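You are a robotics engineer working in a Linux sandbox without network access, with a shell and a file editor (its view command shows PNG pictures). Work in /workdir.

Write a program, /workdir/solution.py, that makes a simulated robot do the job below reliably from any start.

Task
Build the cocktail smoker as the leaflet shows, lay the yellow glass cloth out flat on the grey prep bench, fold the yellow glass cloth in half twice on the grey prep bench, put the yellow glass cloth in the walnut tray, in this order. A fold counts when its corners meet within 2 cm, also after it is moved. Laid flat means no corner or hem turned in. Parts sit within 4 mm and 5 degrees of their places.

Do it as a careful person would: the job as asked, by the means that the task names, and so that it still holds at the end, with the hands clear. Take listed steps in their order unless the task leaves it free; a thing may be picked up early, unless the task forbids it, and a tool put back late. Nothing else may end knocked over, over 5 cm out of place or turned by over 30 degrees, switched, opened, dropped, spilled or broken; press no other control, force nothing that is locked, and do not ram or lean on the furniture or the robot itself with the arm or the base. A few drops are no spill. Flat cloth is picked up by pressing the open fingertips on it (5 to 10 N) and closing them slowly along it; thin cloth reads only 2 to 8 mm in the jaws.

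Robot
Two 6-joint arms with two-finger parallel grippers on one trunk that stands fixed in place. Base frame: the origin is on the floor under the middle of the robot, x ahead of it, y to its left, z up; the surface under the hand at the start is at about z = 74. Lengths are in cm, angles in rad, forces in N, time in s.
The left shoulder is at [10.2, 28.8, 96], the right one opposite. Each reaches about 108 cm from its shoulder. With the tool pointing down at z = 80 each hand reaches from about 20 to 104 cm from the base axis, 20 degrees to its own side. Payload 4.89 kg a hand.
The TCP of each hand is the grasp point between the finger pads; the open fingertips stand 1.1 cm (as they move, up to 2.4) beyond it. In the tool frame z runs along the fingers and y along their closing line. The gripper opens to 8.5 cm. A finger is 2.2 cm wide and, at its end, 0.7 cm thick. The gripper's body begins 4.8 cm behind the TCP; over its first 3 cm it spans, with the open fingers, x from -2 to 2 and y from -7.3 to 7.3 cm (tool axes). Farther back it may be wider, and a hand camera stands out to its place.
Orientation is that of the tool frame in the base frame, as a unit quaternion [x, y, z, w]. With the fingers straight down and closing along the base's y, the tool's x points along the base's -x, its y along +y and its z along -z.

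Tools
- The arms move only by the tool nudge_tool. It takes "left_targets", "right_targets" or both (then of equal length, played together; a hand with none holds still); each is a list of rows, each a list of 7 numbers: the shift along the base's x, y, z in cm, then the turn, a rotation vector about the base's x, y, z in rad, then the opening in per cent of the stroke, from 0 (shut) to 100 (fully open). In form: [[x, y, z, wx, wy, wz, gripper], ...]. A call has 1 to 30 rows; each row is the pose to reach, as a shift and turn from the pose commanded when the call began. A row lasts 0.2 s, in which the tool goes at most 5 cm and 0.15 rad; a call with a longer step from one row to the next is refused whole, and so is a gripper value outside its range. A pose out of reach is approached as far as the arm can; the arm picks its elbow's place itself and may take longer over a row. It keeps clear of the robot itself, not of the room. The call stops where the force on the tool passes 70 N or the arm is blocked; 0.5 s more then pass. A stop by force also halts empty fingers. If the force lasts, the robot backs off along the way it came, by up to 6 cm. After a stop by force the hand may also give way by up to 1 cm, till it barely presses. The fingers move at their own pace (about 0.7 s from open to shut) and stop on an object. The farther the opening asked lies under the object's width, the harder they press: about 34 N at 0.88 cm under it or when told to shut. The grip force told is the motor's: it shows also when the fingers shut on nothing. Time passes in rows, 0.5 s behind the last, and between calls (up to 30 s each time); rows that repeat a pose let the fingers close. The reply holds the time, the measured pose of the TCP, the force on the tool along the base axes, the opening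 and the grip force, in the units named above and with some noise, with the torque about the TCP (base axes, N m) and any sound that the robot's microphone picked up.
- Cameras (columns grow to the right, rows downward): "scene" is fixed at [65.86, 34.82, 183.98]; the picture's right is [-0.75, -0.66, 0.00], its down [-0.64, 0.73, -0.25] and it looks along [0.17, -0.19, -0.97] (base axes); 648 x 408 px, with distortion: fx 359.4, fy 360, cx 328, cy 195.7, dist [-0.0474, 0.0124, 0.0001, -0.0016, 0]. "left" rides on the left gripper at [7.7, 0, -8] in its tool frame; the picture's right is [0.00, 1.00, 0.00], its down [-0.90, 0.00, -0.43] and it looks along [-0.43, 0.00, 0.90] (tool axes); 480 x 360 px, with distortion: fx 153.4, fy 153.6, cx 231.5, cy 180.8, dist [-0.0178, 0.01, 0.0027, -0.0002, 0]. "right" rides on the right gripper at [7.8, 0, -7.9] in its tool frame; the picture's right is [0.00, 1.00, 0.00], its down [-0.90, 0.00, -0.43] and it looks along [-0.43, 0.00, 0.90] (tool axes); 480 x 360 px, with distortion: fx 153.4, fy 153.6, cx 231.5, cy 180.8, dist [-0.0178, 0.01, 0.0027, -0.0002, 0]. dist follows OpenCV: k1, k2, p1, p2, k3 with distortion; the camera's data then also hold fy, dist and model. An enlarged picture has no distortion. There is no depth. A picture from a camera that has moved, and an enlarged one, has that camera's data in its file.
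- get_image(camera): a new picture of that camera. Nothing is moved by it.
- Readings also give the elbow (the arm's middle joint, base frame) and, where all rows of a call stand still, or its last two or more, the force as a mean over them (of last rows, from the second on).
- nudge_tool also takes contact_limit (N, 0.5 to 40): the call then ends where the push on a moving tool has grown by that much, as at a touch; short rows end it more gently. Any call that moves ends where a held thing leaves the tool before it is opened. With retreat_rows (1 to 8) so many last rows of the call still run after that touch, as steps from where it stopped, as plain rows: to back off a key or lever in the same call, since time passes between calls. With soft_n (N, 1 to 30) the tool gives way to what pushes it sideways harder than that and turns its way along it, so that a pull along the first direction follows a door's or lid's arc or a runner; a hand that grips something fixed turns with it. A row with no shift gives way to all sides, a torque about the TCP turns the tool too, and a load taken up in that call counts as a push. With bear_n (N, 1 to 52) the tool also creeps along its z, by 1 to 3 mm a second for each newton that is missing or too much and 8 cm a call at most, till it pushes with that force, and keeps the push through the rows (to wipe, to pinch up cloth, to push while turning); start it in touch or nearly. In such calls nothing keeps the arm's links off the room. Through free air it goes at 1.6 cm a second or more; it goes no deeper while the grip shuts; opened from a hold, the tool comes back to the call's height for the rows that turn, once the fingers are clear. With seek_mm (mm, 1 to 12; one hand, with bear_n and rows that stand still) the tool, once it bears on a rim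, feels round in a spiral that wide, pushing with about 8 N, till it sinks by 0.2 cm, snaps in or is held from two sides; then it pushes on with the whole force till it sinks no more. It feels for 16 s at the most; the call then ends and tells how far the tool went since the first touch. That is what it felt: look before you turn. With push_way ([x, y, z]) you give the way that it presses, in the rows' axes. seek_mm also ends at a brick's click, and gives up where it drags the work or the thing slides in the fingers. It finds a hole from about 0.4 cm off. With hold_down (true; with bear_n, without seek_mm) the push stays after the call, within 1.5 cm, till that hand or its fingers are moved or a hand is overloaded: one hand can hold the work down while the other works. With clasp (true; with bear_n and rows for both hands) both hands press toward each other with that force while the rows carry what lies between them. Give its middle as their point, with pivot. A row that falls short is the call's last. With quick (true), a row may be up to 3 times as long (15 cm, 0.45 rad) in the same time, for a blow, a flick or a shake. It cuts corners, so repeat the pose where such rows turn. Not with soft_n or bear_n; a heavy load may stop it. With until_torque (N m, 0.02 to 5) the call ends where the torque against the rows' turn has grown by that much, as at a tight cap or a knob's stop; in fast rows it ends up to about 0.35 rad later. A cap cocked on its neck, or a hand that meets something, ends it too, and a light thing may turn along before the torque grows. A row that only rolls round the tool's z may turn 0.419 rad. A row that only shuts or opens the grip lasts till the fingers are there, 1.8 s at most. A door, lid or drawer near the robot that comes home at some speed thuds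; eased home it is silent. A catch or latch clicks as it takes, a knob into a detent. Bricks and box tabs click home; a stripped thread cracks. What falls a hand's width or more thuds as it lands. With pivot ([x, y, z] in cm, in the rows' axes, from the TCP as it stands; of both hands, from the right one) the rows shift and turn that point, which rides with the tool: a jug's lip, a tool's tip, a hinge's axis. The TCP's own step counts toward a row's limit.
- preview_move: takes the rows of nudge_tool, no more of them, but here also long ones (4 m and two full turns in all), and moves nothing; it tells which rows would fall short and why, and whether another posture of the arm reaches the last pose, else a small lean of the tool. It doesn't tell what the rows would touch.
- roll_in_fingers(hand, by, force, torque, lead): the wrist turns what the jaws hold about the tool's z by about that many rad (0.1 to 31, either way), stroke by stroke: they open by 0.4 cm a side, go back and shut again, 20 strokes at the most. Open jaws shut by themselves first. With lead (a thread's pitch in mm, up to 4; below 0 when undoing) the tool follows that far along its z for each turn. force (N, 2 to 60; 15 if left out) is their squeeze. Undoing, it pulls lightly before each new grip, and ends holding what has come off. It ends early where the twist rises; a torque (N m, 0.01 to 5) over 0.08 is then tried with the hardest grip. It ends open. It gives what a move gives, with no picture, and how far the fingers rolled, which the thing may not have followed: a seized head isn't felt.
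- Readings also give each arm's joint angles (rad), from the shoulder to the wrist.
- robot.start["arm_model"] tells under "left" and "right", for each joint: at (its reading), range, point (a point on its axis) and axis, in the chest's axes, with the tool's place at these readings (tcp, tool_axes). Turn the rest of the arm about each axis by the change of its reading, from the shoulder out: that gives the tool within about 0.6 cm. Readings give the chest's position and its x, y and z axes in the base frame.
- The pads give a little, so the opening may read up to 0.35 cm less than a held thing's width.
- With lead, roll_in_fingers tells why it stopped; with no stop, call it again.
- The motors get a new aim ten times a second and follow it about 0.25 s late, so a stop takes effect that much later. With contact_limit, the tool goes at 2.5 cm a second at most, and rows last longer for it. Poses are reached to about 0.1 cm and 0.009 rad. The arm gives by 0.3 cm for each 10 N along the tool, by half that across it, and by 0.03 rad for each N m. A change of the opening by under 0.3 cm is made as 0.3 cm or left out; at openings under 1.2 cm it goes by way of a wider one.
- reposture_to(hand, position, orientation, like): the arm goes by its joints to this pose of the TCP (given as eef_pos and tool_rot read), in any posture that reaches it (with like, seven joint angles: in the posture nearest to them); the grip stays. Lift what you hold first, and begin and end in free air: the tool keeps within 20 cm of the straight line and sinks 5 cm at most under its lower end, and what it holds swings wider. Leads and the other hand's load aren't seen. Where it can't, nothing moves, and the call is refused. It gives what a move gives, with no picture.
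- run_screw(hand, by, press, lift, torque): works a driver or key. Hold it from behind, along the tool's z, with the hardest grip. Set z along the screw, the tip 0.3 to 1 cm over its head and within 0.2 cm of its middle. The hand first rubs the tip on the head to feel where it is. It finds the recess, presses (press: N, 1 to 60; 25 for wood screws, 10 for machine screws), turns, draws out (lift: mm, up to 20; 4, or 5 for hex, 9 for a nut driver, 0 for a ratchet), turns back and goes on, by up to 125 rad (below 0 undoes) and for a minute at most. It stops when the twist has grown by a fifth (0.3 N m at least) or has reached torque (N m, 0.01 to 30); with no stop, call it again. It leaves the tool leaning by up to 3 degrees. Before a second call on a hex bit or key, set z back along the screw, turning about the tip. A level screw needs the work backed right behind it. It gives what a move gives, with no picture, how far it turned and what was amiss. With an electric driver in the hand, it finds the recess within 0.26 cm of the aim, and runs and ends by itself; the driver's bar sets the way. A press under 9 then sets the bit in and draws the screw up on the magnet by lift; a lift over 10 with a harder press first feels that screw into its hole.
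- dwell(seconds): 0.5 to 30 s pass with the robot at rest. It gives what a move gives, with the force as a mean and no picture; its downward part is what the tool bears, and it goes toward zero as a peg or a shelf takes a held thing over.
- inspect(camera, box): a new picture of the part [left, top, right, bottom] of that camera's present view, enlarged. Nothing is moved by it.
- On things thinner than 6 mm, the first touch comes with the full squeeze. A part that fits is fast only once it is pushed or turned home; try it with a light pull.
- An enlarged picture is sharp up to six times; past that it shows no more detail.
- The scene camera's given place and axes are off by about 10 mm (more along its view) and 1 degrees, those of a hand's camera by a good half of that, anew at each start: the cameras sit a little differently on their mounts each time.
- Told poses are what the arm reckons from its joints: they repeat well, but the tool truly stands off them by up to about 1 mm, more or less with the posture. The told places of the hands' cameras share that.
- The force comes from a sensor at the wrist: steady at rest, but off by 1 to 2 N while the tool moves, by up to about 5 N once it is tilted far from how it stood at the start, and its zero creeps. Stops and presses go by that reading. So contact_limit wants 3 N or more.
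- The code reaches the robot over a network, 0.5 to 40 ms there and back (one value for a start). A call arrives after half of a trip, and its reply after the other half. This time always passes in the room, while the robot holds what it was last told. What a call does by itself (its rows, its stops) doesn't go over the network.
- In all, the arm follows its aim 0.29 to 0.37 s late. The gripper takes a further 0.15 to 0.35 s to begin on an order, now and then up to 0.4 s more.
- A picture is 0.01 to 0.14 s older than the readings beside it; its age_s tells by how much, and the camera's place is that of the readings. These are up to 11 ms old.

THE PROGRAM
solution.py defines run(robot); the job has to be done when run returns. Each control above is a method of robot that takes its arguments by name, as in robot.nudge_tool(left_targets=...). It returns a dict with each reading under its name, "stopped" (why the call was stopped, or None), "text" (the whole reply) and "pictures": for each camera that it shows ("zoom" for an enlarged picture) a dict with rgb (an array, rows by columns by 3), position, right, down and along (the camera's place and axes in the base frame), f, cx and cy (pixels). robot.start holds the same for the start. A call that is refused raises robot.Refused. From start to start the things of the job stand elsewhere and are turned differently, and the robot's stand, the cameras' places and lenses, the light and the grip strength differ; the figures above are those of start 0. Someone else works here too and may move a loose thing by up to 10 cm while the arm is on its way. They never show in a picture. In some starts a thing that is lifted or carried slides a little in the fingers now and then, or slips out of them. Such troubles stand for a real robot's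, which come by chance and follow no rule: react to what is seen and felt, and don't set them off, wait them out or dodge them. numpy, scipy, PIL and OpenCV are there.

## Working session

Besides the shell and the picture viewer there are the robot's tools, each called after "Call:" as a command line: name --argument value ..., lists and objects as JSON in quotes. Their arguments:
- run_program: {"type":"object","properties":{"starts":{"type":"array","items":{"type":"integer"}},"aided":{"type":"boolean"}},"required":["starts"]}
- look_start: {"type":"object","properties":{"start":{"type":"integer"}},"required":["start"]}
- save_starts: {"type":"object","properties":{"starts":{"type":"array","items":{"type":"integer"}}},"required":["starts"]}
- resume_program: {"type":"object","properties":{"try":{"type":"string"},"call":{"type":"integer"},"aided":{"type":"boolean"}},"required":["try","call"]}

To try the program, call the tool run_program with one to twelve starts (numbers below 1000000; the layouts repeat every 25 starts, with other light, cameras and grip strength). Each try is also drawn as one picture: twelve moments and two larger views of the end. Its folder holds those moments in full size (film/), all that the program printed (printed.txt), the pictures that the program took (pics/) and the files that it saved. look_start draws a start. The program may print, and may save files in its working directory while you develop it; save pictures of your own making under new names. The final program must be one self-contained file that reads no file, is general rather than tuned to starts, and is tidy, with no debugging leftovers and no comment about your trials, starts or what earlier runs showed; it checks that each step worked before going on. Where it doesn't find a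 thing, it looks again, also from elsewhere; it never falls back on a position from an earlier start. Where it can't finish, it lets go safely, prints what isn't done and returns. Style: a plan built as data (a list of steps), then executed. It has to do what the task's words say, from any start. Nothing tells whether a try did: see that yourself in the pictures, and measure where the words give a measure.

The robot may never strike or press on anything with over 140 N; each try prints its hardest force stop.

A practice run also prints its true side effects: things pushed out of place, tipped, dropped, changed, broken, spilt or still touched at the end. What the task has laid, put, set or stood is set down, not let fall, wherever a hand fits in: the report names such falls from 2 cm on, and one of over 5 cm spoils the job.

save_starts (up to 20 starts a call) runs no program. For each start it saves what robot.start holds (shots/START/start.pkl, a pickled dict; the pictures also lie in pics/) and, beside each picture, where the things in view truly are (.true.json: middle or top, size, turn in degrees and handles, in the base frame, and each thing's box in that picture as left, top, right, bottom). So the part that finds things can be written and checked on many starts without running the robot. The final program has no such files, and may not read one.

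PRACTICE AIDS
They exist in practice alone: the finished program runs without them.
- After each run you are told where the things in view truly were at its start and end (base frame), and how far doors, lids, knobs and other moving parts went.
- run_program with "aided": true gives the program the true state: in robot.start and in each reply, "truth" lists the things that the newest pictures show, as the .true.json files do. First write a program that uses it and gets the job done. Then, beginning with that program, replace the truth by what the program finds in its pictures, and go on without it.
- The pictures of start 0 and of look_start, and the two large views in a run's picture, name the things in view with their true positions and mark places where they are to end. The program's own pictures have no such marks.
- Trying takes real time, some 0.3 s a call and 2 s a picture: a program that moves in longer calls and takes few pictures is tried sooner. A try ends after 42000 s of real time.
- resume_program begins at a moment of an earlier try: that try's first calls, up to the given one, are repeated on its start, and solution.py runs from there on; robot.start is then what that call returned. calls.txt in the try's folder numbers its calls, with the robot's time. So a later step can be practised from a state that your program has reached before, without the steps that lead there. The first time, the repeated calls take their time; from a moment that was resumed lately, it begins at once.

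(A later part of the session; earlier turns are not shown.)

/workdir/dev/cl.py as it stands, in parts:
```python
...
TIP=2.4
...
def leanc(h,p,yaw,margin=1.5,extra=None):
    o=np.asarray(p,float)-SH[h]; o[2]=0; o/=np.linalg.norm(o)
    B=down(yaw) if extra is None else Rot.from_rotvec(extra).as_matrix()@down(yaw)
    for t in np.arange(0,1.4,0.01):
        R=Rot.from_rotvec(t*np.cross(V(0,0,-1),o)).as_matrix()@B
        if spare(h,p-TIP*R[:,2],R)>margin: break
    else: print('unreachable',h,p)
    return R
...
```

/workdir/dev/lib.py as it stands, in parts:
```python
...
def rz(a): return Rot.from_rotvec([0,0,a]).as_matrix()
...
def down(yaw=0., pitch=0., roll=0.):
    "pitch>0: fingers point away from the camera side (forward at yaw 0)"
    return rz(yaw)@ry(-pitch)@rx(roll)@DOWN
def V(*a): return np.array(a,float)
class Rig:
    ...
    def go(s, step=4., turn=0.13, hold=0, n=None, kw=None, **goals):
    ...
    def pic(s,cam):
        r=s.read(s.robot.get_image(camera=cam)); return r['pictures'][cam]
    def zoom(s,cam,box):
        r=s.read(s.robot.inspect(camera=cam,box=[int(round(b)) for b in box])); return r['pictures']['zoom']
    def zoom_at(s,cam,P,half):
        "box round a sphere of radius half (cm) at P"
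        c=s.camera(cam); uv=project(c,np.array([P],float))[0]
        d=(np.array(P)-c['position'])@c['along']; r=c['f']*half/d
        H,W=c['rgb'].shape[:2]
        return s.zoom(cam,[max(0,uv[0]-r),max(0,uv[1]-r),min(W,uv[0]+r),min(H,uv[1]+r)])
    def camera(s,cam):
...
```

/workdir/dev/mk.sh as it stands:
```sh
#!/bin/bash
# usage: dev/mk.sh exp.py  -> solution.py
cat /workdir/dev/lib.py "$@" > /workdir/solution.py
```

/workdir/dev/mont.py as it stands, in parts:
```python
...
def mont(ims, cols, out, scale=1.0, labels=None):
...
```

View /workdir/view/a.png

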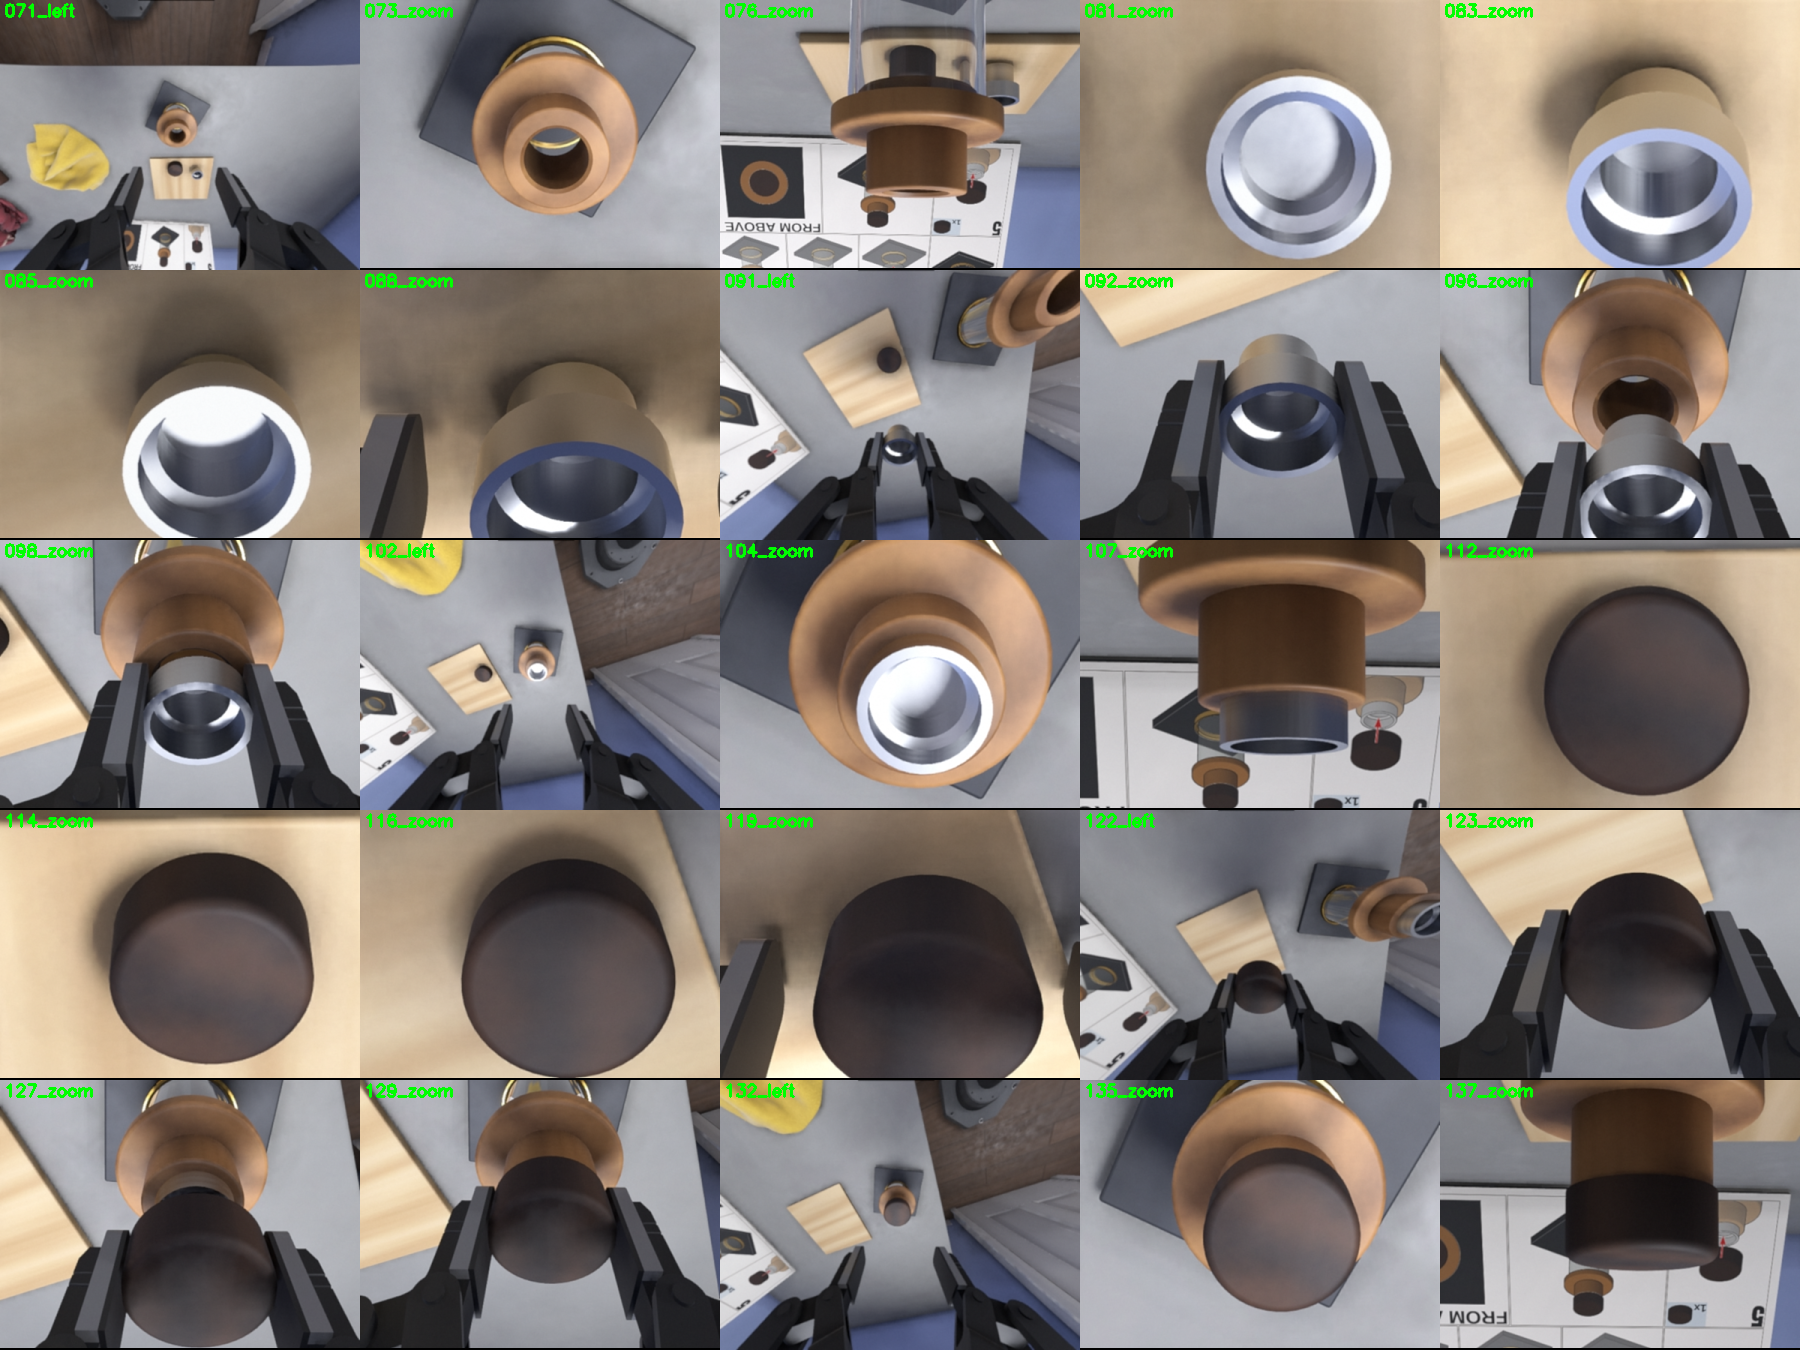

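```bash
cd /workdir; cat > dev/s2.py <<'E'

def campose(target,dist,az,el,up=8.,side=0.):
    R=down(az,el-np.radians(25.3-up),side)
    d=rz(az)@V(np.sin(el),0,-np.cos(el))
    cam=np.array(target,float)-dist*d
    return cam-R@V(7.7,0,-8),R
def run(robot):
    g=Rig(robot); g.camera('left'); D={'views':{},'truth':dict(g.truth)}
    rng=np.random.default_rng(1)
    def keep(k,p):
        D['views'].setdefault(k,[]).append(p); D['truth'].update(g.truth)
    if g.p['right'][1]>-25: g.go(right=([58,-32,104],down(),100))
    for k,p in enumerate(([82,34,105],[84,54,105])):
        g.go(left=(p,down(),100),hold=2)
        keep(f'plain{k}',g.pic('left'))
        for r in (0,120):
            for c in (0,160,320): keep(f'over{k}',g.zoom('left',[c,r,c+160,r+120]))
    S=np.array(D['truth']['serving slate']['centre'])+V(0,0,1)
    for d,az,el,up,side in ((24,0,0.1,8,0),(20,-1.5,0.35,8,0.25),(20,1.5,0.35,8,-0.25),(20,0,0.7,-5,0),(30,0,0.0,25,0)):
        p,R=campose(S,d,az,el,up,side); g.go(left=(p,R,100),hold=2); keep('ring',g.zoom_at('left',S,5.5))
    for name,half in (('small rocks glass',6.5),('oak smoker top',5.5),('steel burner cup',3.8),('dark smoker lid',4.2)):
        x=D['truth'][name]; P=np.array(x['centre'])+np.r_[rng.normal(0,.3,2),0]; top=x['foot_top_z'][1]
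        for yaw in (0.7,-0.7):
            p=V(P[0],P[1],max(top+8,88)); R=leanc('left',p-V(0,0,TIP),yaw)
            g.go(left=(p,R,100),hold=2); keep(name,g.zoom_at('left',P,half))
    pickle.dump(D,open('data.pkl','wb'))
E
dev/mk.sh dev/cl.py dev/s2.py
```

```text
(no output)
```

Call:
run_program --starts '[102,103,104,112]' --aided true

```text
start 102: the program ran to its end; ended at 50 s after 43 calls; force stops 0; side effects: none; picture: runs/020_start102/film.png
truly, at the start (base frame, cm): serving slate middle [64.6, 37.2, 75.1], turned -105.0 degrees; small rocks glass middle [96.2, 48.8, 78.3], turned -103.0 degrees; oak smoker top middle [88.6, 38.9, 77.0], turned 175.0 degrees; steel burner cup middle [81.3, 53.7, 76.2], turned 76.0 degrees; dark smoker lid middle [80.4, 35.3, 75.9], turned -79.0 degrees; yellow glass cloth middle [81.9, 8.7, 76.0], its own corners [[84.1, 0.0, 74.1], [72.7, 7.8, 74.4], [70.1, 4.4, 74.4], [95.0, 12.1, 74.1]], 34% lying open; grey prep bench top [96.8, 12.3, 74.0], turned -90.0 degrees; cloth tray top [79.3, -30.8, 74.6], turned -90.0 degrees
truly, at the end (base frame, cm): serving slate middle [64.6, 37.2, 75.1], turned -105.0 degrees; small rocks glass middle [96.2, 48.8, 78.3], turned -103.0 degrees; oak smoker top middle [88.6, 38.9, 77.0], turned 175.0 degrees; steel burner cup middle [81.3, 53.7, 76.2], turned 76.0 degrees; dark smoker lid middle [80.4, 35.3, 75.9], turned -79.0 degrees; yellow glass cloth middle [81.9, 8.7, 76.0], its own corners [[84.1, 0.0, 74.1], [72.7, 7.8, 74.4], [70.1, 4.4, 74.4], [95.0, 12.1, 74.1]], 34% lying open; grey prep bench top [96.8, 12.3, 74.0], turned -90.0 degrees; cloth tray top [79.3, -30.8, 74.6], turned -90.0 degrees; smoker board middle [84.8, 44.1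, 74.4], turned -95.0 degrees; smoker leaflet middle [116.1, 35.5, 87.3], turned -74.0 degrees; small white bowl middle [65.3, -52.2, 75.4], turned 180.0 degrees; walnut tray middle [79.3, -30.8, 75.3], turned -90.0 degrees; cedar block middle [78.3, -59.2, 78.9], turned -90.0 degrees

start 103: the program ran to its end; ended at 50 s after 43 calls; force stops 0; side effects: none; picture: runs/020_start103/film.png
truly, at the start (base frame, cm): serving slate middle [65.5, 27.2, 75.1], turned -97.0 degrees; small rocks glass middle [96.6, 39.5, 78.4], turned 5.0 degrees; oak smoker top middle [95.0, 26.7, 77.0], turned -162.0 degrees; steel burner cup middle [81.0, 44.5, 75.4], turned -129.0 degrees; dark smoker lid middle [82.3, 33.9, 75.9], turned -13.0 degrees; yellow glass cloth middle [81.9, -1.3, 76.0], its own corners [[84.1, -10.0, 74.1], [72.7, -2.2, 74.4], [70.1, -5.6, 74.4], [95.0, 2.1, 74.1]], 34% lying open; grey prep bench top [96.8, 2.3, 74.0], turned -90.0 degrees; cloth tray top [77.9, -37.2, 74.6], turned -88.0 degrees; smoker board middle [87.0, 32.9, 74.4], turned -83.0 degrees
truly, at the end (base frame, cm): serving slate middle [65.5, 27.2, 75.1], turned -97.0 degrees; small rocks glass middle [96.6, 39.5, 78.4], turned 5.0 degrees; oak smoker top middle [95.0, 26.7, 77.0], turned -162.0 degrees; steel burner cup middle [81.0, 44.5, 75.4], turned -129.0 degrees; dark smoker lid middle [82.3, 33.9, 75.9], turned -13.0 degrees; yellow glass cloth middle [81.9, -1.3, 76.0], its own corners [[84.1, -10.0, 74.1], [72.7, -2.2, 74.4], [70.1, -5.6, 74.4], [95.0, 2.1, 74.1]], 34% lying open; grey prep bench top [96.8, 2.3, 74.0], turned -90.0 degrees; cloth tray top [77.9, -37.2, 74.6], turned -88.0 degrees; smoker board middle [87.0, 32.9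, 74.4], turned -83.0 degrees; walnut tray middle [77.9, -37.2, 75.3], turned -88.0 degrees; smoker leaflet middle [116.8, 21.7, 87.3], turned -77.0 degrees; small white bowl middle [65.3, -62.2, 75.4], turned 180.0 degrees

start 104: the program ran to its end; ended at 49 s after 43 calls; force stops 0; side effects: none; picture: runs/020_start104/film.png
truly, at the start (base frame, cm): serving slate middle [65.4, 30.4, 75.1], turned 33.0 degrees; small rocks glass middle [93.4, 38.5, 78.7], turned 74.0 degrees; oak smoker top middle [96.1, 25.8, 76.7], turned 45.0 degrees; steel burner cup middle [82.5, 40.6, 76.2], turned 174.0 degrees; dark smoker lid middle [77.6, 27.8, 75.6], turned -9.0 degrees; yellow glass cloth middle [81.9, -1.3, 76.0], its own corners [[84.1, -10.0, 74.1], [72.7, -2.2, 74.4], [70.1, -5.6, 74.4], [95.0, 2.1, 74.1]], 34% lying open; grey prep bench top [96.8, 2.3, 74.0], turned -90.0 degrees; cloth tray top [77.4, -28.6, 74.6], turned -82.0 degrees; walnut tray middle [77.4, -28.6, 75.3], turned -82.0 degrees
truly, at the end (base frame, cm): serving slate middle [65.4, 30.4, 75.1], turned 33.0 degrees; small rocks glass middle [93.4, 38.5, 78.7], turned 74.0 degrees; oak smoker top middle [96.1, 25.8, 76.7], turned 45.0 degrees; steel burner cup middle [82.5, 40.6, 76.2], turned 174.0 degrees; dark smoker lid middle [77.6, 27.8, 75.6], turned -9.0 degrees; yellow glass cloth middle [81.9, -1.3, 76.0], its own corners [[84.1, -10.0, 74.1], [72.7, -2.2, 74.4], [70.1, -5.6, 74.4], [95.0, 2.1, 74.1]], 34% lying open; grey prep bench top [96.8, 2.3, 74.0], turned -90.0 degrees; cloth tray top [77.4, -28.6, 74.6], turned -82.0 degrees; smoker board middle [87.1, 35.7, 74.4], turned -96.0 degrees; walnut tray middle [77.4, -28.6, 75.3],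 turned -82.0 degrees; smoker leaflet middle [118.5, 35.1, 87.3], turned -100.0 degrees; small white bowl middle [65.3, -62.2, 75.4], turned 180.0 degrees

start 112: the program ran to its end; ended at 51 s after 43 calls; force stops 0; side effects: none; picture: runs/020_start112/film.png
truly, at the start (base frame, cm): serving slate middle [66.5, 29.5, 75.1], turned 153.0 degrees; small rocks glass middle [97.3, 46.6, 77.8], turned 87.0 degrees; oak smoker top middle [93.3, 29.8, 77.0], turned 135.0 degrees; steel burner cup middle [82.5, 22.5, 75.4], turned 174.0 degrees; dark smoker lid middle [82.8, 43.8, 75.9], turned 151.0 degrees; yellow glass cloth middle [81.9, -1.3, 76.0], its own corners [[84.1, -10.0, 74.1], [72.7, -2.2, 74.4], [70.1, -5.6, 74.4], [95.0, 2.1, 74.1]], 34% lying open; grey prep bench top [96.8, 2.3, 74.0], turned -90.0 degrees; cloth tray top [76.7, -36.6, 74.6], turned -85.0 degrees; walnut tray middle [76.7, -36.6, 75.3], turned -85.0 degrees; smoker board middle [86.8, 34.7, 74.4], turned -90.0 degrees
truly, at the end (base frame, cm): serving slate middle [66.5, 29.5, 75.1], turned 153.0 degrees; small rocks glass middle [97.3, 46.6, 77.8], turned 87.0 degrees; oak smoker top middle [93.3, 29.8, 77.0], turned 135.0 degrees; steel burner cup middle [82.5, 22.5, 75.4], turned 174.0 degrees; dark smoker lid middle [82.8, 43.8, 75.9], turned 151.0 degrees; yellow glass cloth middle [81.9, -1.3, 76.0], its own corners [[84.1, -10.0, 74.1], [72.7, -2.2, 74.4], [70.1, -5.6, 74.4], [95.0, 2.1, 74.1]], 34% lying open; grey prep bench top [96.8, 2.3, 74.0], turned -90.0 degrees; cloth tray top [76.7, -36.6, 74.6], turned -85.0 degrees; smoker board middle [86.8, 34.7, 74.4], turned -90.0 degrees; walnut tray middle [76.7, -36.6, 75.3],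 turned -85.0 degrees; smoker leaflet middle [118.1, 24.4, 87.3], turned -81.0 degrees; small white bowl middle [65.3, -62.2, 75.4], turned 180.0 degrees
```

```bash
cd /workdir; ls runs/02*; ls -la runs/020*/
```

```text
runs/020_start102:
calls.txt
data.pkl
film
film.png
pics
printed.txt
solution.py

runs/020_start103:
calls.txt
data.pkl
film
film.png
pics
printed.txt
solution.py

runs/020_start104:
calls.txt
data.pkl
film
film.png
pics
printed.txt
solution.py

runs/020_start112:
calls.txt
data.pkl
film
film.png
pics
printed.txt
solution.py
runs/020_start102/:
total 15136
drwxr-xr-x  4 agent agent     4096 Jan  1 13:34 .
drwxr-xr-x 23 agent agent     4096 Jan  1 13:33 ..
-rw-r--r--  1 agent agent      800 Jan  1  1970 calls.txt
-rw-r--r--  1 agent agent 13937360 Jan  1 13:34 data.pkl
drwxr-xr-x  2 agent agent     4096 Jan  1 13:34 film
-rw-r--r--  1 agent agent  1526819 Jan  1  1970 film.png
drwxr-xr-x  2 agent agent     4096 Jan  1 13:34 pics
-rw-r--r--  1 agent agent        0 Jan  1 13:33 printed.txt
-rw-r--r--  1 agent agent    10127 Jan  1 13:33 solution.py

runs/020_start103/:
total 15132
drwxr-xr-x  4 agent agent     4096 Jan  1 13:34 .
drwxr-xr-x 23 agent agent     4096 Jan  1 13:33 ..
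-rw-r--r--  1 agent agent      798 Jan  1  1970 calls.txt
-rw-r--r--  1 agent agent 13937203 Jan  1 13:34 data.pkl
drwxr-xr-x  2 agent agent     4096 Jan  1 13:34 film
-rw-r--r--  1 agent agent  1521438 Jan  1  1970 film.png
drwxr-xr-x  2 agent agent     4096 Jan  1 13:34 pics
-rw-r--r--  1 agent agent        0 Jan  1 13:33 printed.txt
-rw-r--r--  1 agent agent    10127 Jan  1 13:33 solution.py

runs/020_start104/:
total 15016
drwxr-xr-x  4 agent agent     4096 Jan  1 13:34 .
drwxr-xr-x 23 agent agent     4096 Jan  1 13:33 ..
-rw-r--r--  1 agent agent      798 Jan  1  1970 calls.txt
-rw-r--r--  1 agent agent 13937203 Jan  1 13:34 data.pkl
drwxr-xr-x  2 agent agent     4096 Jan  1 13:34 film
-rw-r--r--  1 agent agent  1402325 Jan  1  1970 film.png
drwxr-xr-x  2 agent agent     4096 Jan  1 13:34 pics
-rw-r--r--  1 agent agent        0 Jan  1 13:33 printed.txt
-rw-r--r--  1 agent agent    10127 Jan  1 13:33 solution.py

runs/020_start112/:
total 15156
drwxr-xr-x  4 agent agent     4096 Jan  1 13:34 .
drwxr-xr-x 23 agent agent     4096 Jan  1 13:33 ..
-rw-r--r--  1 agent agent      798 Jan  1  1970 calls.txt
-rw-r--r--  1 agent agent 13937203 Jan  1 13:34 data.pkl
drwxr-xr-x  2 agent agent     4096 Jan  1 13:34 film
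-rw-r--r--  1 agent agent  1545253 Jan  1  1970 film.png
drwxr-xr-x  2 agent agent     4096 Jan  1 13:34 pics
-rw-r--r--  1 agent agent        0 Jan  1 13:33 printed.txt
-rw-r--r--  1 agent agent    10127 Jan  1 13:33 solution.py
```

Call:
run_program --starts '[105,106,107,109,110,116,117,118,120,122,123,124]' --aided true

```text
start 105: the program ran to its end; ended at 49 s after 43 calls; force stops 0; side effects: none; picture: runs/021_start105/film.png
truly, at the start (base frame, cm): serving slate middle [66.8, 45.9, 75.1], turned -16.0 degrees; small rocks glass middle [88.9, 48.5, 78.7], turned -53.0 degrees; oak smoker top middle [95.8, 37.4, 76.7], turned -62.0 degrees; steel burner cup middle [79.6, 45.6, 76.2], turned -107.0 degrees; dark smoker lid middle [85.6, 35.7, 75.9], turned 155.0 degrees; yellow glass cloth middle [81.9, 8.7, 76.0], its own corners [[84.1, 0.0, 74.1], [72.7, 7.8, 74.4], [70.1, 4.4, 74.4], [95.0, 12.1, 74.1]], 34% lying open; grey prep bench top [96.8, 12.3, 74.0], turned -90.0 degrees; cloth tray top [74.5, -30.6, 74.6], turned -93.0 degrees; smoker board middle [86.0, 43.8, 74.4], turned -93.0 degrees; walnut tray middle [74.5, -30.6, 75.3], turned -93.0 degrees
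truly, at the end (base frame, cm): serving slate middle [66.8, 45.9, 75.1], turned -16.0 degrees; small rocks glass middle [88.9, 48.5, 78.7], turned -53.0 degrees; oak smoker top middle [95.8, 37.4, 76.7], turned -62.0 degrees; steel burner cup middle [79.6, 45.6, 76.2], turned -107.0 degrees; dark smoker lid middle [85.6, 35.7, 75.9], turned 155.0 degrees; yellow glass cloth middle [81.9, 8.7, 76.0], its own corners [[84.1, 0.0, 74.1], [72.7, 7.8, 74.4], [70.1, 4.4, 74.4], [95.0, 12.1, 74.1]], 34% lying open; grey prep bench top [96.8, 12.3, 74.0], turned -90.0 degrees; cloth tray top [74.5, -30.6, 74.6], turned -93.0 degrees; smoker board middle [86.0, 43.8, 74.4], turned -93.0 degrees; smoker leaflet middle [113.6, 44.9, 87.3], turned -87.0 degrees; walnut tray middle [74.5, -30.6, 75.3], turned -93.0 degrees; small white bowl middle [65.3, -52.2, 75.4], turned 180.0 degrees; cedar block middle [78.3, -59.2, 78.9], turned -90.0 degrees

start 106: the program ran to its end; ended at 50 s after 43 calls; force stops 0; side effects: none; picture: runs/021_start106/film.png
truly, at the start (base frame, cm): serving slate middle [65.1, 29.4, 75.1], turned 158.0 degrees; small rocks glass middle [94.0, 46.1, 78.4], turned 126.0 degrees; oak smoker top middle [90.8, 28.7, 77.0], turned -131.0 degrees; steel burner cup middle [82.8, 42.3, 76.2], turned 160.0 degrees; dark smoker lid middle [79.0, 29.3, 75.9], turned 24.0 degrees; yellow glass cloth middle [81.9, -1.3, 76.0], its own corners [[84.1, -10.0, 74.1], [72.7, -2.2, 74.4], [70.1, -5.6, 74.4], [95.0, 2.1, 74.1]], 34% lying open; grey prep bench top [96.8, 2.3, 74.0], turned -90.0 degrees; cloth tray top [76.7, -34.6, 74.6], turned -86.0 degrees; smoker board middle [84.8, 36.4, 74.4], turned -99.0 degrees; walnut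 tray middle [76.7, -34.6, 75.3], turned -86.0 degrees
truly, at the end (base frame, cm): serving slate middle [65.1, 29.4, 75.1], turned 158.0 degrees; small rocks glass middle [94.0, 46.1, 78.4], turned 126.0 degrees; oak smoker top middle [90.8, 28.7, 77.0], turned -131.0 degrees; steel burner cup middle [82.8, 42.3, 76.2], turned 160.0 degrees; dark smoker lid middle [79.0, 29.3, 75.9], turned 24.0 degrees; yellow glass cloth middle [81.9, -1.3, 76.0], its own corners [[84.1, -10.0, 74.1], [72.7, -2.2, 74.4], [70.1, -5.6, 74.4], [95.0, 2.1, 74.1]], 34% lying open; grey prep bench top [96.8, 2.3, 74.0], turned -90.0 degrees; cloth tray top [76.7, -34.6, 74.6], turned -86.0 degrees; smoker board middle [84.8, 36.4, 74.4], turned -99.0 degrees; walnut tray middle [76.7, -34.6, 75.3], turned -86.0 degrees; smoker leaflet middle [117.6, 23.0, 87.3], turned -86.0 degrees; small white bowl middle [65.3, -62.2, 75.4], turned 180.0 degrees

start 107: the program ran to its end; ended at 50 s after 43 calls; force stops 0; side effects: none; picture: runs/021_start107/film.png
truly, at the start (base frame, cm): serving slate middle [66.4, 44.5, 75.1], turned 89.0 degrees; small rocks glass middle [89.0, 63.5, 77.8], turned -42.0 degrees; oak smoker top middle [96.2, 39.5, 77.0], turned 148.0 degrees; steel burner cup middle [84.3, 52.6, 76.2], turned 171.0 degrees; dark smoker lid middle [80.2, 40.8, 75.9], turned 170.0 degrees; yellow glass cloth middle [81.9, 13.7, 76.0], its own corners [[84.1, 5.0, 74.1], [72.7, 12.8, 74.4], [70.1, 9.4, 74.4], [95.0, 17.1, 74.1]], 34% lying open; grey prep bench top [96.8, 17.3, 74.0], turned -90.0 degrees; cloth tray top [75.3, -16.5, 74.6], turned -96.0 degrees; walnut tray middle [75.3, -16.5, 75.3], turned -96.0 degrees; smoker board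 middle [88.5, 47.4, 74.4], turned -99.0 degrees
truly, at the end (base frame, cm): serving slate middle [66.4, 44.5, 75.1], turned 89.0 degrees; small rocks glass middle [89.0, 63.5, 77.8], turned -42.0 degrees; oak smoker top middle [96.2, 39.5, 77.0], turned 148.0 degrees; steel burner cup middle [84.3, 52.6, 76.2], turned 171.0 degrees; dark smoker lid middle [80.2, 40.8, 75.9], turned 170.0 degrees; yellow glass cloth middle [81.9, 13.7, 76.0], its own corners [[84.1, 5.0, 74.1], [72.7, 12.8, 74.4], [70.1, 9.4, 74.4], [95.0, 17.1, 74.1]], 34% lying open; grey prep bench top [96.8, 17.3, 74.0], turned -90.0 degrees; cloth tray top [75.3, -16.5, 74.6], turned -96.0 degrees; smoker board middle [88.5, 47.4, 74.4], turned -99.0 degrees; small white bowl middle [65.3, -47.2, 75.4], turned 180.0 degrees; walnut tray middle [75.3, -16.5, 75.3], turned -96.0 degrees; smoker leaflet middle [117.5, 51.2, 87.3], turned -103.0 degrees; cedar block middle [78.3, -54.2, 78.9], turned -90.0 degrees

start 109: the program ran to its end; ended at 50 s after 43 calls; force stops 0; side effects: none; picture: runs/021_start109/film.png
truly, at the start (base frame, cm): serving slate middle [71.9, 42.8, 75.1], turned -59.0 degrees; small rocks glass middle [94.8, 63.0, 77.8], turned -27.0 degrees; oak smoker top middle [96.0, 38.7, 76.6], turned 148.0 degrees; steel burner cup middle [86.5, 59.1, 76.2], turned 89.0 degrees; dark smoker lid middle [85.5, 39.4, 75.7], turned -90.0 degrees; yellow glass cloth middle [86.9, 13.7, 76.0], its own corners [[89.1, 5.0, 74.1], [77.7, 12.8, 74.4], [75.1, 9.4, 74.4], [100.0, 17.1, 74.1]], 34% lying open; grey prep bench top [101.8, 17.3, 74.0], turned -90.0 degrees; cloth tray top [80.0, -20.4, 74.6], turned -89.0 degrees; walnut tray middle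 [80.0, -20.4, 75.3], turned -89.0 degrees
truly, at the end (base frame, cm): serving slate middle [71.9, 42.8, 75.1], turned -59.0 degrees; small rocks glass middle [94.8, 63.0, 77.8], turned -27.0 degrees; oak smoker top middle [96.0, 38.7, 76.6], turned 148.0 degrees; steel burner cup middle [86.5, 59.1, 76.2], turned 89.0 degrees; dark smoker lid middle [85.5, 39.4, 75.7], turned -90.0 degrees; yellow glass cloth middle [86.9, 13.7, 76.0], its own corners [[89.1, 5.0, 74.1], [77.7, 12.8, 74.4], [75.1, 9.4, 74.4], [100.0, 17.1, 74.1]], 34% lying open; grey prep bench top [101.8, 17.3, 74.0], turned -90.0 degrees; cloth tray top [80.0, -20.4, 74.6], turned -89.0 degrees; smoker board middle [91.8, 49.8, 74.4], turned -90.0 degrees; small white bowl middle [70.3, -47.2, 75.4], turned 180.0 degrees; smoker leaflet middle [122.2, 42.8, 87.3], turned -104.0 degrees; walnut tray middle [80.0, -20.4, 75.3], turned -89.0 degrees; cedar block middle [83.3, -54.2, 78.9], turned -90.0 degrees

start 110: the program ran to its end; ended at 51 s after 43 calls; force stops 0; side effects: none; picture: runs/021_start110/film.png
truly, at the start (base frame, cm): serving slate middle [67.2, 53.3, 75.1], turned 4.0 degrees; small rocks glass middle [86.1, 63.8, 77.8], turned 22.0 degrees; oak smoker top middle [92.3, 42.7, 77.0], turned -8.0 degrees; steel burner cup middle [82.3, 48.8, 76.2], turned 99.0 degrees; dark smoker lid middle [82.5, 40.6, 75.9], turned -144.0 degrees; yellow glass cloth middle [81.9, 13.7, 76.0], its own corners [[84.1, 5.0, 74.1], [72.7, 12.8, 74.4], [70.1, 9.4, 74.4], [95.0, 17.1, 74.1]], 34% lying open; grey prep bench top [96.8, 17.3, 74.0], turned -90.0 degrees; cloth tray top [77.9, -20.2, 74.6], turned -97.0 degrees; smoker board middle [87.2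, 47.0, 74.4], turned -97.0 degrees; walnut tray middle [77.9, -20.2, 75.3], turned -97.0 degrees
truly, at the end (base frame, cm): serving slate middle [67.2, 53.3, 75.1], turned 4.0 degrees; small rocks glass middle [86.1, 63.8, 77.8], turned 22.0 degrees; oak smoker top middle [92.3, 42.7, 77.0], turned -8.0 degrees; steel burner cup middle [82.3, 48.8, 76.2], turned 99.0 degrees; dark smoker lid middle [82.5, 40.6, 75.9], turned -144.0 degrees; yellow glass cloth middle [81.9, 13.7, 76.0], its own corners [[84.1, 5.0, 74.1], [72.7, 12.8, 74.4], [70.1, 9.4, 74.4], [95.0, 17.1, 74.1]], 34% lying open; grey prep bench top [96.8, 17.3, 74.0], turned -90.0 degrees; cloth tray top [77.9, -20.2, 74.6], turned -97.0 degrees; smoker board middle [87.2, 47.0, 74.4], turned -97.0 degrees; smoker leaflet middle [114.0, 41.4, 87.3], turned -92.0 degrees; small white bowl middle [65.3, -47.2, 75.4], turned 180.0 degrees; walnut tray middle [77.9, -20.2, 75.3], turned -97.0 degrees; cedar block middle [78.3, -54.2, 78.9], turned -90.0 degrees

start 116: the program ran to its end; ended at 49 s after 43 calls; force stops 0; side effects: none; picture: runs/021_start116/film.png
truly, at the start (base frame, cm): serving slate middle [68.1, 55.5, 75.1], turned 99.0 degrees; small rocks glass middle [93.3, 62.0, 78.6], turned -43.0 degrees; oak smoker top middle [94.5, 48.8, 77.0], turned -171.0 degrees; steel burner cup middle [81.9, 61.6, 76.2], turned -119.0 degrees; dark smoker lid middle [83.4, 53.4, 75.9], turned -143.0 degrees; yellow glass cloth middle [82.0, 18.7, 76.0], its own corners [[84.1, 10.0, 74.1], [72.7, 17.8, 74.4], [70.1, 14.4, 74.4], [95.0, 22.1, 74.1]], 34% lying open; grey prep bench top [96.8, 22.3, 74.0], turned -90.0 degrees; cloth tray top [75.9, -18.0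, 74.6], turned -90.0 degrees; smoker board middle [87.2, 53.4, 74.4], turned -93.0 degrees; walnut tray middle [75.9, -18.0, 75.3], turned -90.0 degrees
truly, at the end (base frame, cm): serving slate middle [68.1, 55.5, 75.1], turned 99.0 degrees; small rocks glass middle [93.3, 62.0, 78.6], turned -43.0 degrees; oak smoker top middle [94.5, 48.8, 77.0], turned -171.0 degrees; steel burner cup middle [81.9, 61.6, 76.2], turned -119.0 degrees; dark smoker lid middle [83.4, 53.4, 75.9], turned -143.0 degrees; yellow glass cloth middle [82.0, 18.7, 76.0], its own corners [[84.1, 10.0, 74.1], [72.7, 17.8, 74.4], [70.1, 14.4, 74.4], [95.0, 22.1, 74.1]], 34% lying open; grey prep bench top [96.8, 22.3, 74.0], turned -90.0 degrees; cloth tray top [75.9, -18.0, 74.6], turned -90.0 degrees; smoker board middle [87.2, 53.4, 74.4], turned -93.0 degrees; small white bowl middle [65.3, -42.2, 75.4], turned 180.0 degrees; smoker leaflet middle [118.3, 45.0, 87.3], turned -83.0 degrees; cedar block middle [78.3, -49.2, 78.9], turned -90.0 degrees; walnut tray middle [75.9, -18.0, 75.3], turned -90.0 degrees

start 117: the program ran to its end; ended at 49 s after 43 calls; force stops 0; side effects: none; picture: runs/021_start117/film.png
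truly, at the start (base frame, cm): serving slate middle [65.4, 36.7, 75.1], turned -10.0 degrees; small rocks glass middle [88.7, 44.4, 78.7], turned 138.0 degrees; oak smoker top middle [92.3, 27.2, 77.0], turned -26.0 degrees; steel burner cup middle [84.0, 28.7, 76.2], turned 91.0 degrees; dark smoker lid middle [77.2, 28.2, 75.7], turned -27.0 degrees; yellow glass cloth middle [81.9, -1.3, 76.0], its own corners [[84.1, -10.0, 74.1], [72.7, -2.2, 74.4], [70.1, -5.6, 74.4], [95.0, 2.1, 74.1]], 34% lying open; grey prep bench top [96.8, 2.3, 74.0], turned -90.0 degrees; cloth tray top [76.7, -36.9, 74.6], turned -103.0 degrees; smoker board middle [86.8, 35.6, 74.4], turned -90.0 degrees; walnut tray middle [76.7, -36.9, 75.3], turned -103.0 degrees
truly, at the end (base frame, cm): serving slate middle [65.4, 36.7, 75.1], turned -10.0 degrees; small rocks glass middle [88.7, 44.4, 78.7], turned 138.0 degrees; oak smoker top middle [92.3, 27.2, 77.0], turned -26.0 degrees; steel burner cup middle [84.0, 28.7, 76.2], turned 91.0 degrees; dark smoker lid middle [77.2, 28.2, 75.7], turned -27.0 degrees; yellow glass cloth middle [81.9, -1.3, 76.0], its own corners [[84.1, -10.0, 74.1], [72.7, -2.2, 74.4], [70.1, -5.6, 74.4], [95.0, 2.1, 74.1]], 34% lying open; grey prep bench top [96.8, 2.3, 74.0], turned -90.0 degrees; cloth tray top [76.7, -36.9, 74.6], turned -103.0 degrees; smoker board middle [86.8, 35.6, 74.4], turned -90.0 degrees; walnut tray middle [76.7, -36.9, 75.3], turned -103.0 degrees; smoker leaflet middle [112.7, 35.7, 87.3], turned -101.0 degrees; small white bowl middle [65.3, -62.2, 75.4], turned 180.0 degrees

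start 118: the program ran to its end; ended at 51 s after 43 calls; force stops 0; side effects: none; picture: runs/021_start118/film.png
truly, at the start (base frame, cm): serving slate middle [67.0, 40.6, 75.1], turned 93.0 degrees; small rocks glass middle [95.5, 54.9, 78.4], turned 109.0 degrees; oak smoker top middle [93.7, 35.5, 77.0], turned 110.0 degrees; steel burner cup middle [82.0, 47.9, 76.2], turned -178.0 degrees; dark smoker lid middle [83.6, 35.4, 75.9], turned -119.0 degrees; yellow glass cloth middle [81.9, 8.7, 76.0], its own corners [[84.1, 0.0, 74.1], [72.7, 7.8, 74.4], [70.1, 4.4, 74.4], [95.0, 12.1, 74.1]], 34% lying open; grey prep bench top [96.8, 12.3, 74.0], turned -90.0 degrees; cloth tray top [77.3, -29.1, 74.6], turned -91.0 degrees; smoker board middle [87.2, 43.6, 74.4], turned -88.0 degrees; walnut tray middle [77.3, -29.1, 75.3], turned -91.0 degrees
truly, at the end (base frame, cm): serving slate middle [67.0, 40.6, 75.1], turned 93.0 degrees; small rocks glass middle [95.5, 54.9, 78.4], turned 109.0 degrees; oak smoker top middle [93.7, 35.5, 77.0], turned 110.0 degrees; steel burner cup middle [82.0, 47.9, 76.2], turned -178.0 degrees; dark smoker lid middle [83.6, 35.4, 75.9], turned -119.0 degrees; yellow glass cloth middle [81.9, 8.7, 76.0], its own corners [[84.1, 0.0, 74.1], [72.7, 7.8, 74.4], [70.1, 4.4, 74.4], [95.0, 12.1, 74.1]], 34% lying open; grey prep bench top [96.8, 12.3, 74.0], turned -90.0 degrees; cloth tray top [77.3, -29.1, 74.6], turned -91.0 degrees; smoker board middle [87.2, 43.6, 74.4], turned -88.0 degrees; walnut tray middle [77.3, -29.1, 75.3], turned -91.0 degrees; small white bowl middle [65.3, -52.2, 75.4], turned 180.0 degrees; smoker leaflet middle [121.6, 44.7, 87.3], turned -99.0 degrees; cedar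 block middle [78.3, -59.2, 78.9], turned -90.0 degrees

start 120: the program ran to its end; ended at 50 s after 43 calls; force stops 0; side effects: none; picture: runs/021_start120/film.png
truly, at the start (base frame, cm): serving slate middle [65.7, 37.0, 75.1], turned -8.0 degrees; small rocks glass middle [95.0, 39.7, 78.7], turned 35.0 degrees; oak smoker top middle [94.9, 26.3, 76.7], turned -35.0 degrees; steel burner cup middle [81.8, 42.4, 76.2], turned 0.0 degrees; dark smoker lid middle [79.2, 28.4, 75.7], turned -125.0 degrees; yellow glass cloth middle [81.9, -1.3, 76.0], its own corners [[84.1, -10.0, 74.1], [72.7, -2.2, 74.4], [70.1, -5.6, 74.4], [95.0, 2.1, 74.1]], 34% lying open; grey prep bench top [96.8, 2.3, 74.0], turned -90.0 degrees; cloth tray top [78.0, -39.0, 74.6], turned -90.0 degrees; smoker board middle [88.0, 36.4, 74.4], turned -83.0 degrees
truly, at the end (base frame, cm): serving slate middle [65.7, 37.0, 75.1], turned -8.0 degrees; small rocks glass middle [95.0, 39.7, 78.7], turned 35.0 degrees; oak smoker top middle [94.9, 26.3, 76.7], turned -35.0 degrees; steel burner cup middle [81.8, 42.4, 76.2], turned 0.0 degrees; dark smoker lid middle [79.2, 28.4, 75.7], turned -125.0 degrees; yellow glass cloth middle [81.9, -1.3, 76.0], its own corners [[84.1, -10.0, 74.1], [72.7, -2.2, 74.4], [70.1, -5.6, 74.4], [95.0, 2.1, 74.1]], 34% lying open; grey prep bench top [96.8, 2.3, 74.0], turned -90.0 degrees; cloth tray top [78.0, -39.0, 74.6], turned -90.0 degrees; smoker board middle [88.0, 36.4, 74.4], turned -83.0 degrees; walnut tray middle [78.0, -39.0, 75.3], turned -90.0 degrees; smoker leaflet middle [117.5, 26.2, 87.3], turned -86.0 degrees; small white bowl middle [65.3, -62.2, 75.4], turned 180.0 degrees

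start 122: the program ran to its end; ended at 51 s after 43 calls; force stops 0; side effects: none; picture: runs/021_start122/film.png
truly, at the start (base frame, cm): serving slate middle [65.7, 30.8, 75.1], turned 14.0 degrees; small rocks glass middle [91.0, 47.7, 77.8], turned -98.0 degrees; oak smoker top middle [95.2, 26.5, 77.0], turned 170.0 degrees; steel burner cup middle [86.5, 28.6, 76.2], turned 143.0 degrees; dark smoker lid middle [79.5, 25.9, 75.9], turned 78.0 degrees; yellow glass cloth middle [81.9, -1.3, 76.0], its own corners [[84.1, -10.0, 74.1], [72.7, -2.2, 74.4], [70.1, -5.6, 74.4], [95.0, 2.1, 74.1]], 34% lying open; grey prep bench top [96.8, 2.3, 74.0], turned -90.0 degrees; cloth tray top [77.7, -29.1, 74.6], turned -91.0 degrees; walnut tray middle [77.7, -29.1, 75.3], turned -91.0 degrees
truly, at the end (base frame, cm): serving slate middle [65.7, 30.8, 75.1], turned 14.0 degrees; small rocks glass middle [91.0, 47.7, 77.8], turned -98.0 degrees; oak smoker top middle [95.2, 26.5, 77.0], turned 170.0 degrees; steel burner cup middle [86.5, 28.6, 76.2], turned 143.0 degrees; dark smoker lid middle [79.5, 25.9, 75.9], turned 78.0 degrees; yellow glass cloth middle [81.9, -1.3, 76.0], its own corners [[84.1, -10.0, 74.1], [72.7, -2.2, 74.4], [70.1, -5.6, 74.4], [95.0, 2.1, 74.1]], 34% lying open; grey prep bench top [96.8, 2.3, 74.0], turned -90.0 degrees; cloth tray top [77.7, -29.1, 74.6], turned -91.0 degrees; smoker board middle [85.8, 33.0, 74.4], turned -81.0 degrees; walnut tray middle [77.7, -29.1, 75.3], turned -91.0 degrees; smoker leaflet middle [121.1, 23.1, 87.3], turned -85.0 degrees; small white bowl middle [65.3, -62.2, 75.4], turned 180.0 degrees

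start 123: the program ran to its end; ended at 50 s after 43 calls; force stops 0; side effects: none; picture: runs/021_start123/film.png
truly, at the start (base frame, cm): serving slate middle [65.5, 30.3, 75.1], turned -169.0 degrees; small rocks glass middle [86.2, 53.5, 77.8], turned -153.0 degrees; oak smoker top middle [94.1, 35.8, 77.0], turned 45.0 degrees; steel burner cup middle [83.2, 36.2, 76.2], turned -128.0 degrees; dark smoker lid middle [82.1, 29.1, 75.6], turned -133.0 degrees; yellow glass cloth middle [81.9, 3.7, 76.0], its own corners [[84.1, -5.0, 74.1], [72.7, 2.8, 74.4], [70.1, -0.6, 74.4], [95.0, 7.1, 74.1]], 34% lying open; grey prep bench top [96.8, 7.3, 74.0], turned -90.0 degrees; cloth tray top [74.6, -34.9, 74.6], turned -93.0 degrees; smoker board middle [86.8, 39.8, 74.4], turned -90.0 degrees; walnut tray middle [74.6, -34.9, 75.3], turned -93.0 degrees
truly, at the end (base frame, cm): serving slate middle [65.5, 30.3, 75.1], turned -169.0 degrees; small rocks glass middle [86.2, 53.5, 77.8], turned -153.0 degrees; oak smoker top middle [94.1, 35.8, 77.0], turned 45.0 degrees; steel burner cup middle [83.2, 36.2, 76.2], turned -128.0 degrees; dark smoker lid middle [82.1, 29.1, 75.6], turned -133.0 degrees; yellow glass cloth middle [81.9, 3.7, 76.0], its own corners [[84.1, -5.0, 74.1], [72.7, 2.8, 74.4], [70.1, -0.6, 74.4], [95.0, 7.1, 74.1]], 34% lying open; grey prep bench top [96.8, 7.3, 74.0], turned -90.0 degrees; cloth tray top [74.6, -34.9, 74.6], turned -93.0 degrees; smoker board middle [86.8, 39.8, 74.4], turned -90.0 degrees; walnut tray middle [74.6, -34.9, 75.3], turned -93.0 degrees; smoker leaflet middle [116.5, 42.5, 87.3], turned -108.0 degrees; small white bowl middle [65.3, -57.2, 75.4], turned 180.0 degrees

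start 124: the program ran to its end; ended at 49 s after 43 calls; force stops 0; side effects: none; picture: runs/021_start124/film.png
truly, at the start (base frame, cm): serving slate middle [68.5, 41.9, 75.1], turned 99.0 degrees; small rocks glass middle [95.5, 47.8, 78.7], turned -117.0 degrees; oak smoker top middle [93.2, 36.2, 77.0], turned 144.0 degrees; steel burner cup middle [81.9, 55.7, 75.5], turned -8.0 degrees; dark smoker lid middle [80.6, 35.4, 75.9], turned -139.0 degrees; yellow glass cloth middle [81.9, 8.7, 76.0], its own corners [[84.1, 0.0, 74.1], [72.7, 7.8, 74.4], [70.1, 4.4, 74.4], [95.0, 12.1, 74.1]], 34% lying open; grey prep bench top [96.8, 12.3, 74.0], turned -90.0 degrees; cloth tray top [75.7, -23.4, 74.6], turned -87.0 degrees; walnut tray middle [75.7, -23.4, 75.3], turned -87.0 degrees; smoker board middle [87.2, 44.1, 74.4], turned -93.0 degrees
truly, at the end (base frame, cm): serving slate middle [68.5, 41.9, 75.1], turned 99.0 degrees; small rocks glass middle [95.5, 47.8, 78.7], turned -117.0 degrees; oak smoker top middle [93.2, 36.2, 77.0], turned 144.0 degrees; steel burner cup middle [81.9, 55.7, 75.5], turned -8.0 degrees; dark smoker lid middle [80.6, 35.4, 75.9], turned -139.0 degrees; yellow glass cloth middle [81.9, 8.7, 76.0], its own corners [[84.1, 0.0, 74.1], [72.7, 7.8, 74.4], [70.1, 4.4, 74.4], [95.0, 12.1, 74.1]], 34% lying open; grey prep bench top [96.8, 12.3, 74.0], turned -90.0 degrees; cloth tray top [75.7, -23.4, 74.6], turned -87.0 degrees; smoker board middle [87.2, 44.1, 74.4], turned -93.0 degrees; walnut tray middle [75.7, -23.4, 75.3], turned -87.0 degrees; small white bowl middle [65.3, -52.2, 75.4], turned 180.0 degrees; smoker leaflet middle [122.8, 40.5, 87.3], turned -94.0 degrees; cedar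 block middle [78.3, -59.2, 78.9], turned -90.0 degrees
```

```bash
cd /workdir; cat > dev/data.py <<'E'
import pickle,glob,numpy as np,cv2
def runs(): return sorted(glob.glob('/workdir/runs/02[01]_*/data.pkl'))
def load(f): return pickle.load(open(f,'rb'))
E
python3 - <<'E'
import sys; sys.path.insert(0,'dev')
from data import *; from mont import mont
ims=[]
for f in runs():
    D=load(f); t=[p['rgb'] for p in D['views']['over0']]
    if not ims: print([ (p['rgb'].shape,p['f'],p['cx'],p['cy']) for p in D['views']['over0']],D['views']['plain0'][0]['cx'],D['views']['plain0'][0]['cy'],D['views']['plain0'][0]['f'])
    ims.append(np.vstack([np.hstack(t[:3]),np.hstack(t[3:])])[:,:,::-1])
mont(ims,4,'view/a.png',0.33,[f.split('/')[-2] for f in runs()])
E
```

```text
[((358, 480, 3), 451.2, 681.8, 537.7), ((358, 480, 3), 450.6, 214.5, 537.7), ((358, 480, 3), 450.6, -240.3, 536.1), ((358, 480, 3), 454.6, 685.3, 182.9), ((358, 480, 3), 455.8, 214.1, 182.5), ((358, 480, 3), 454.6, -246.6, 182.9)] 231.5 180.8 153.4
```

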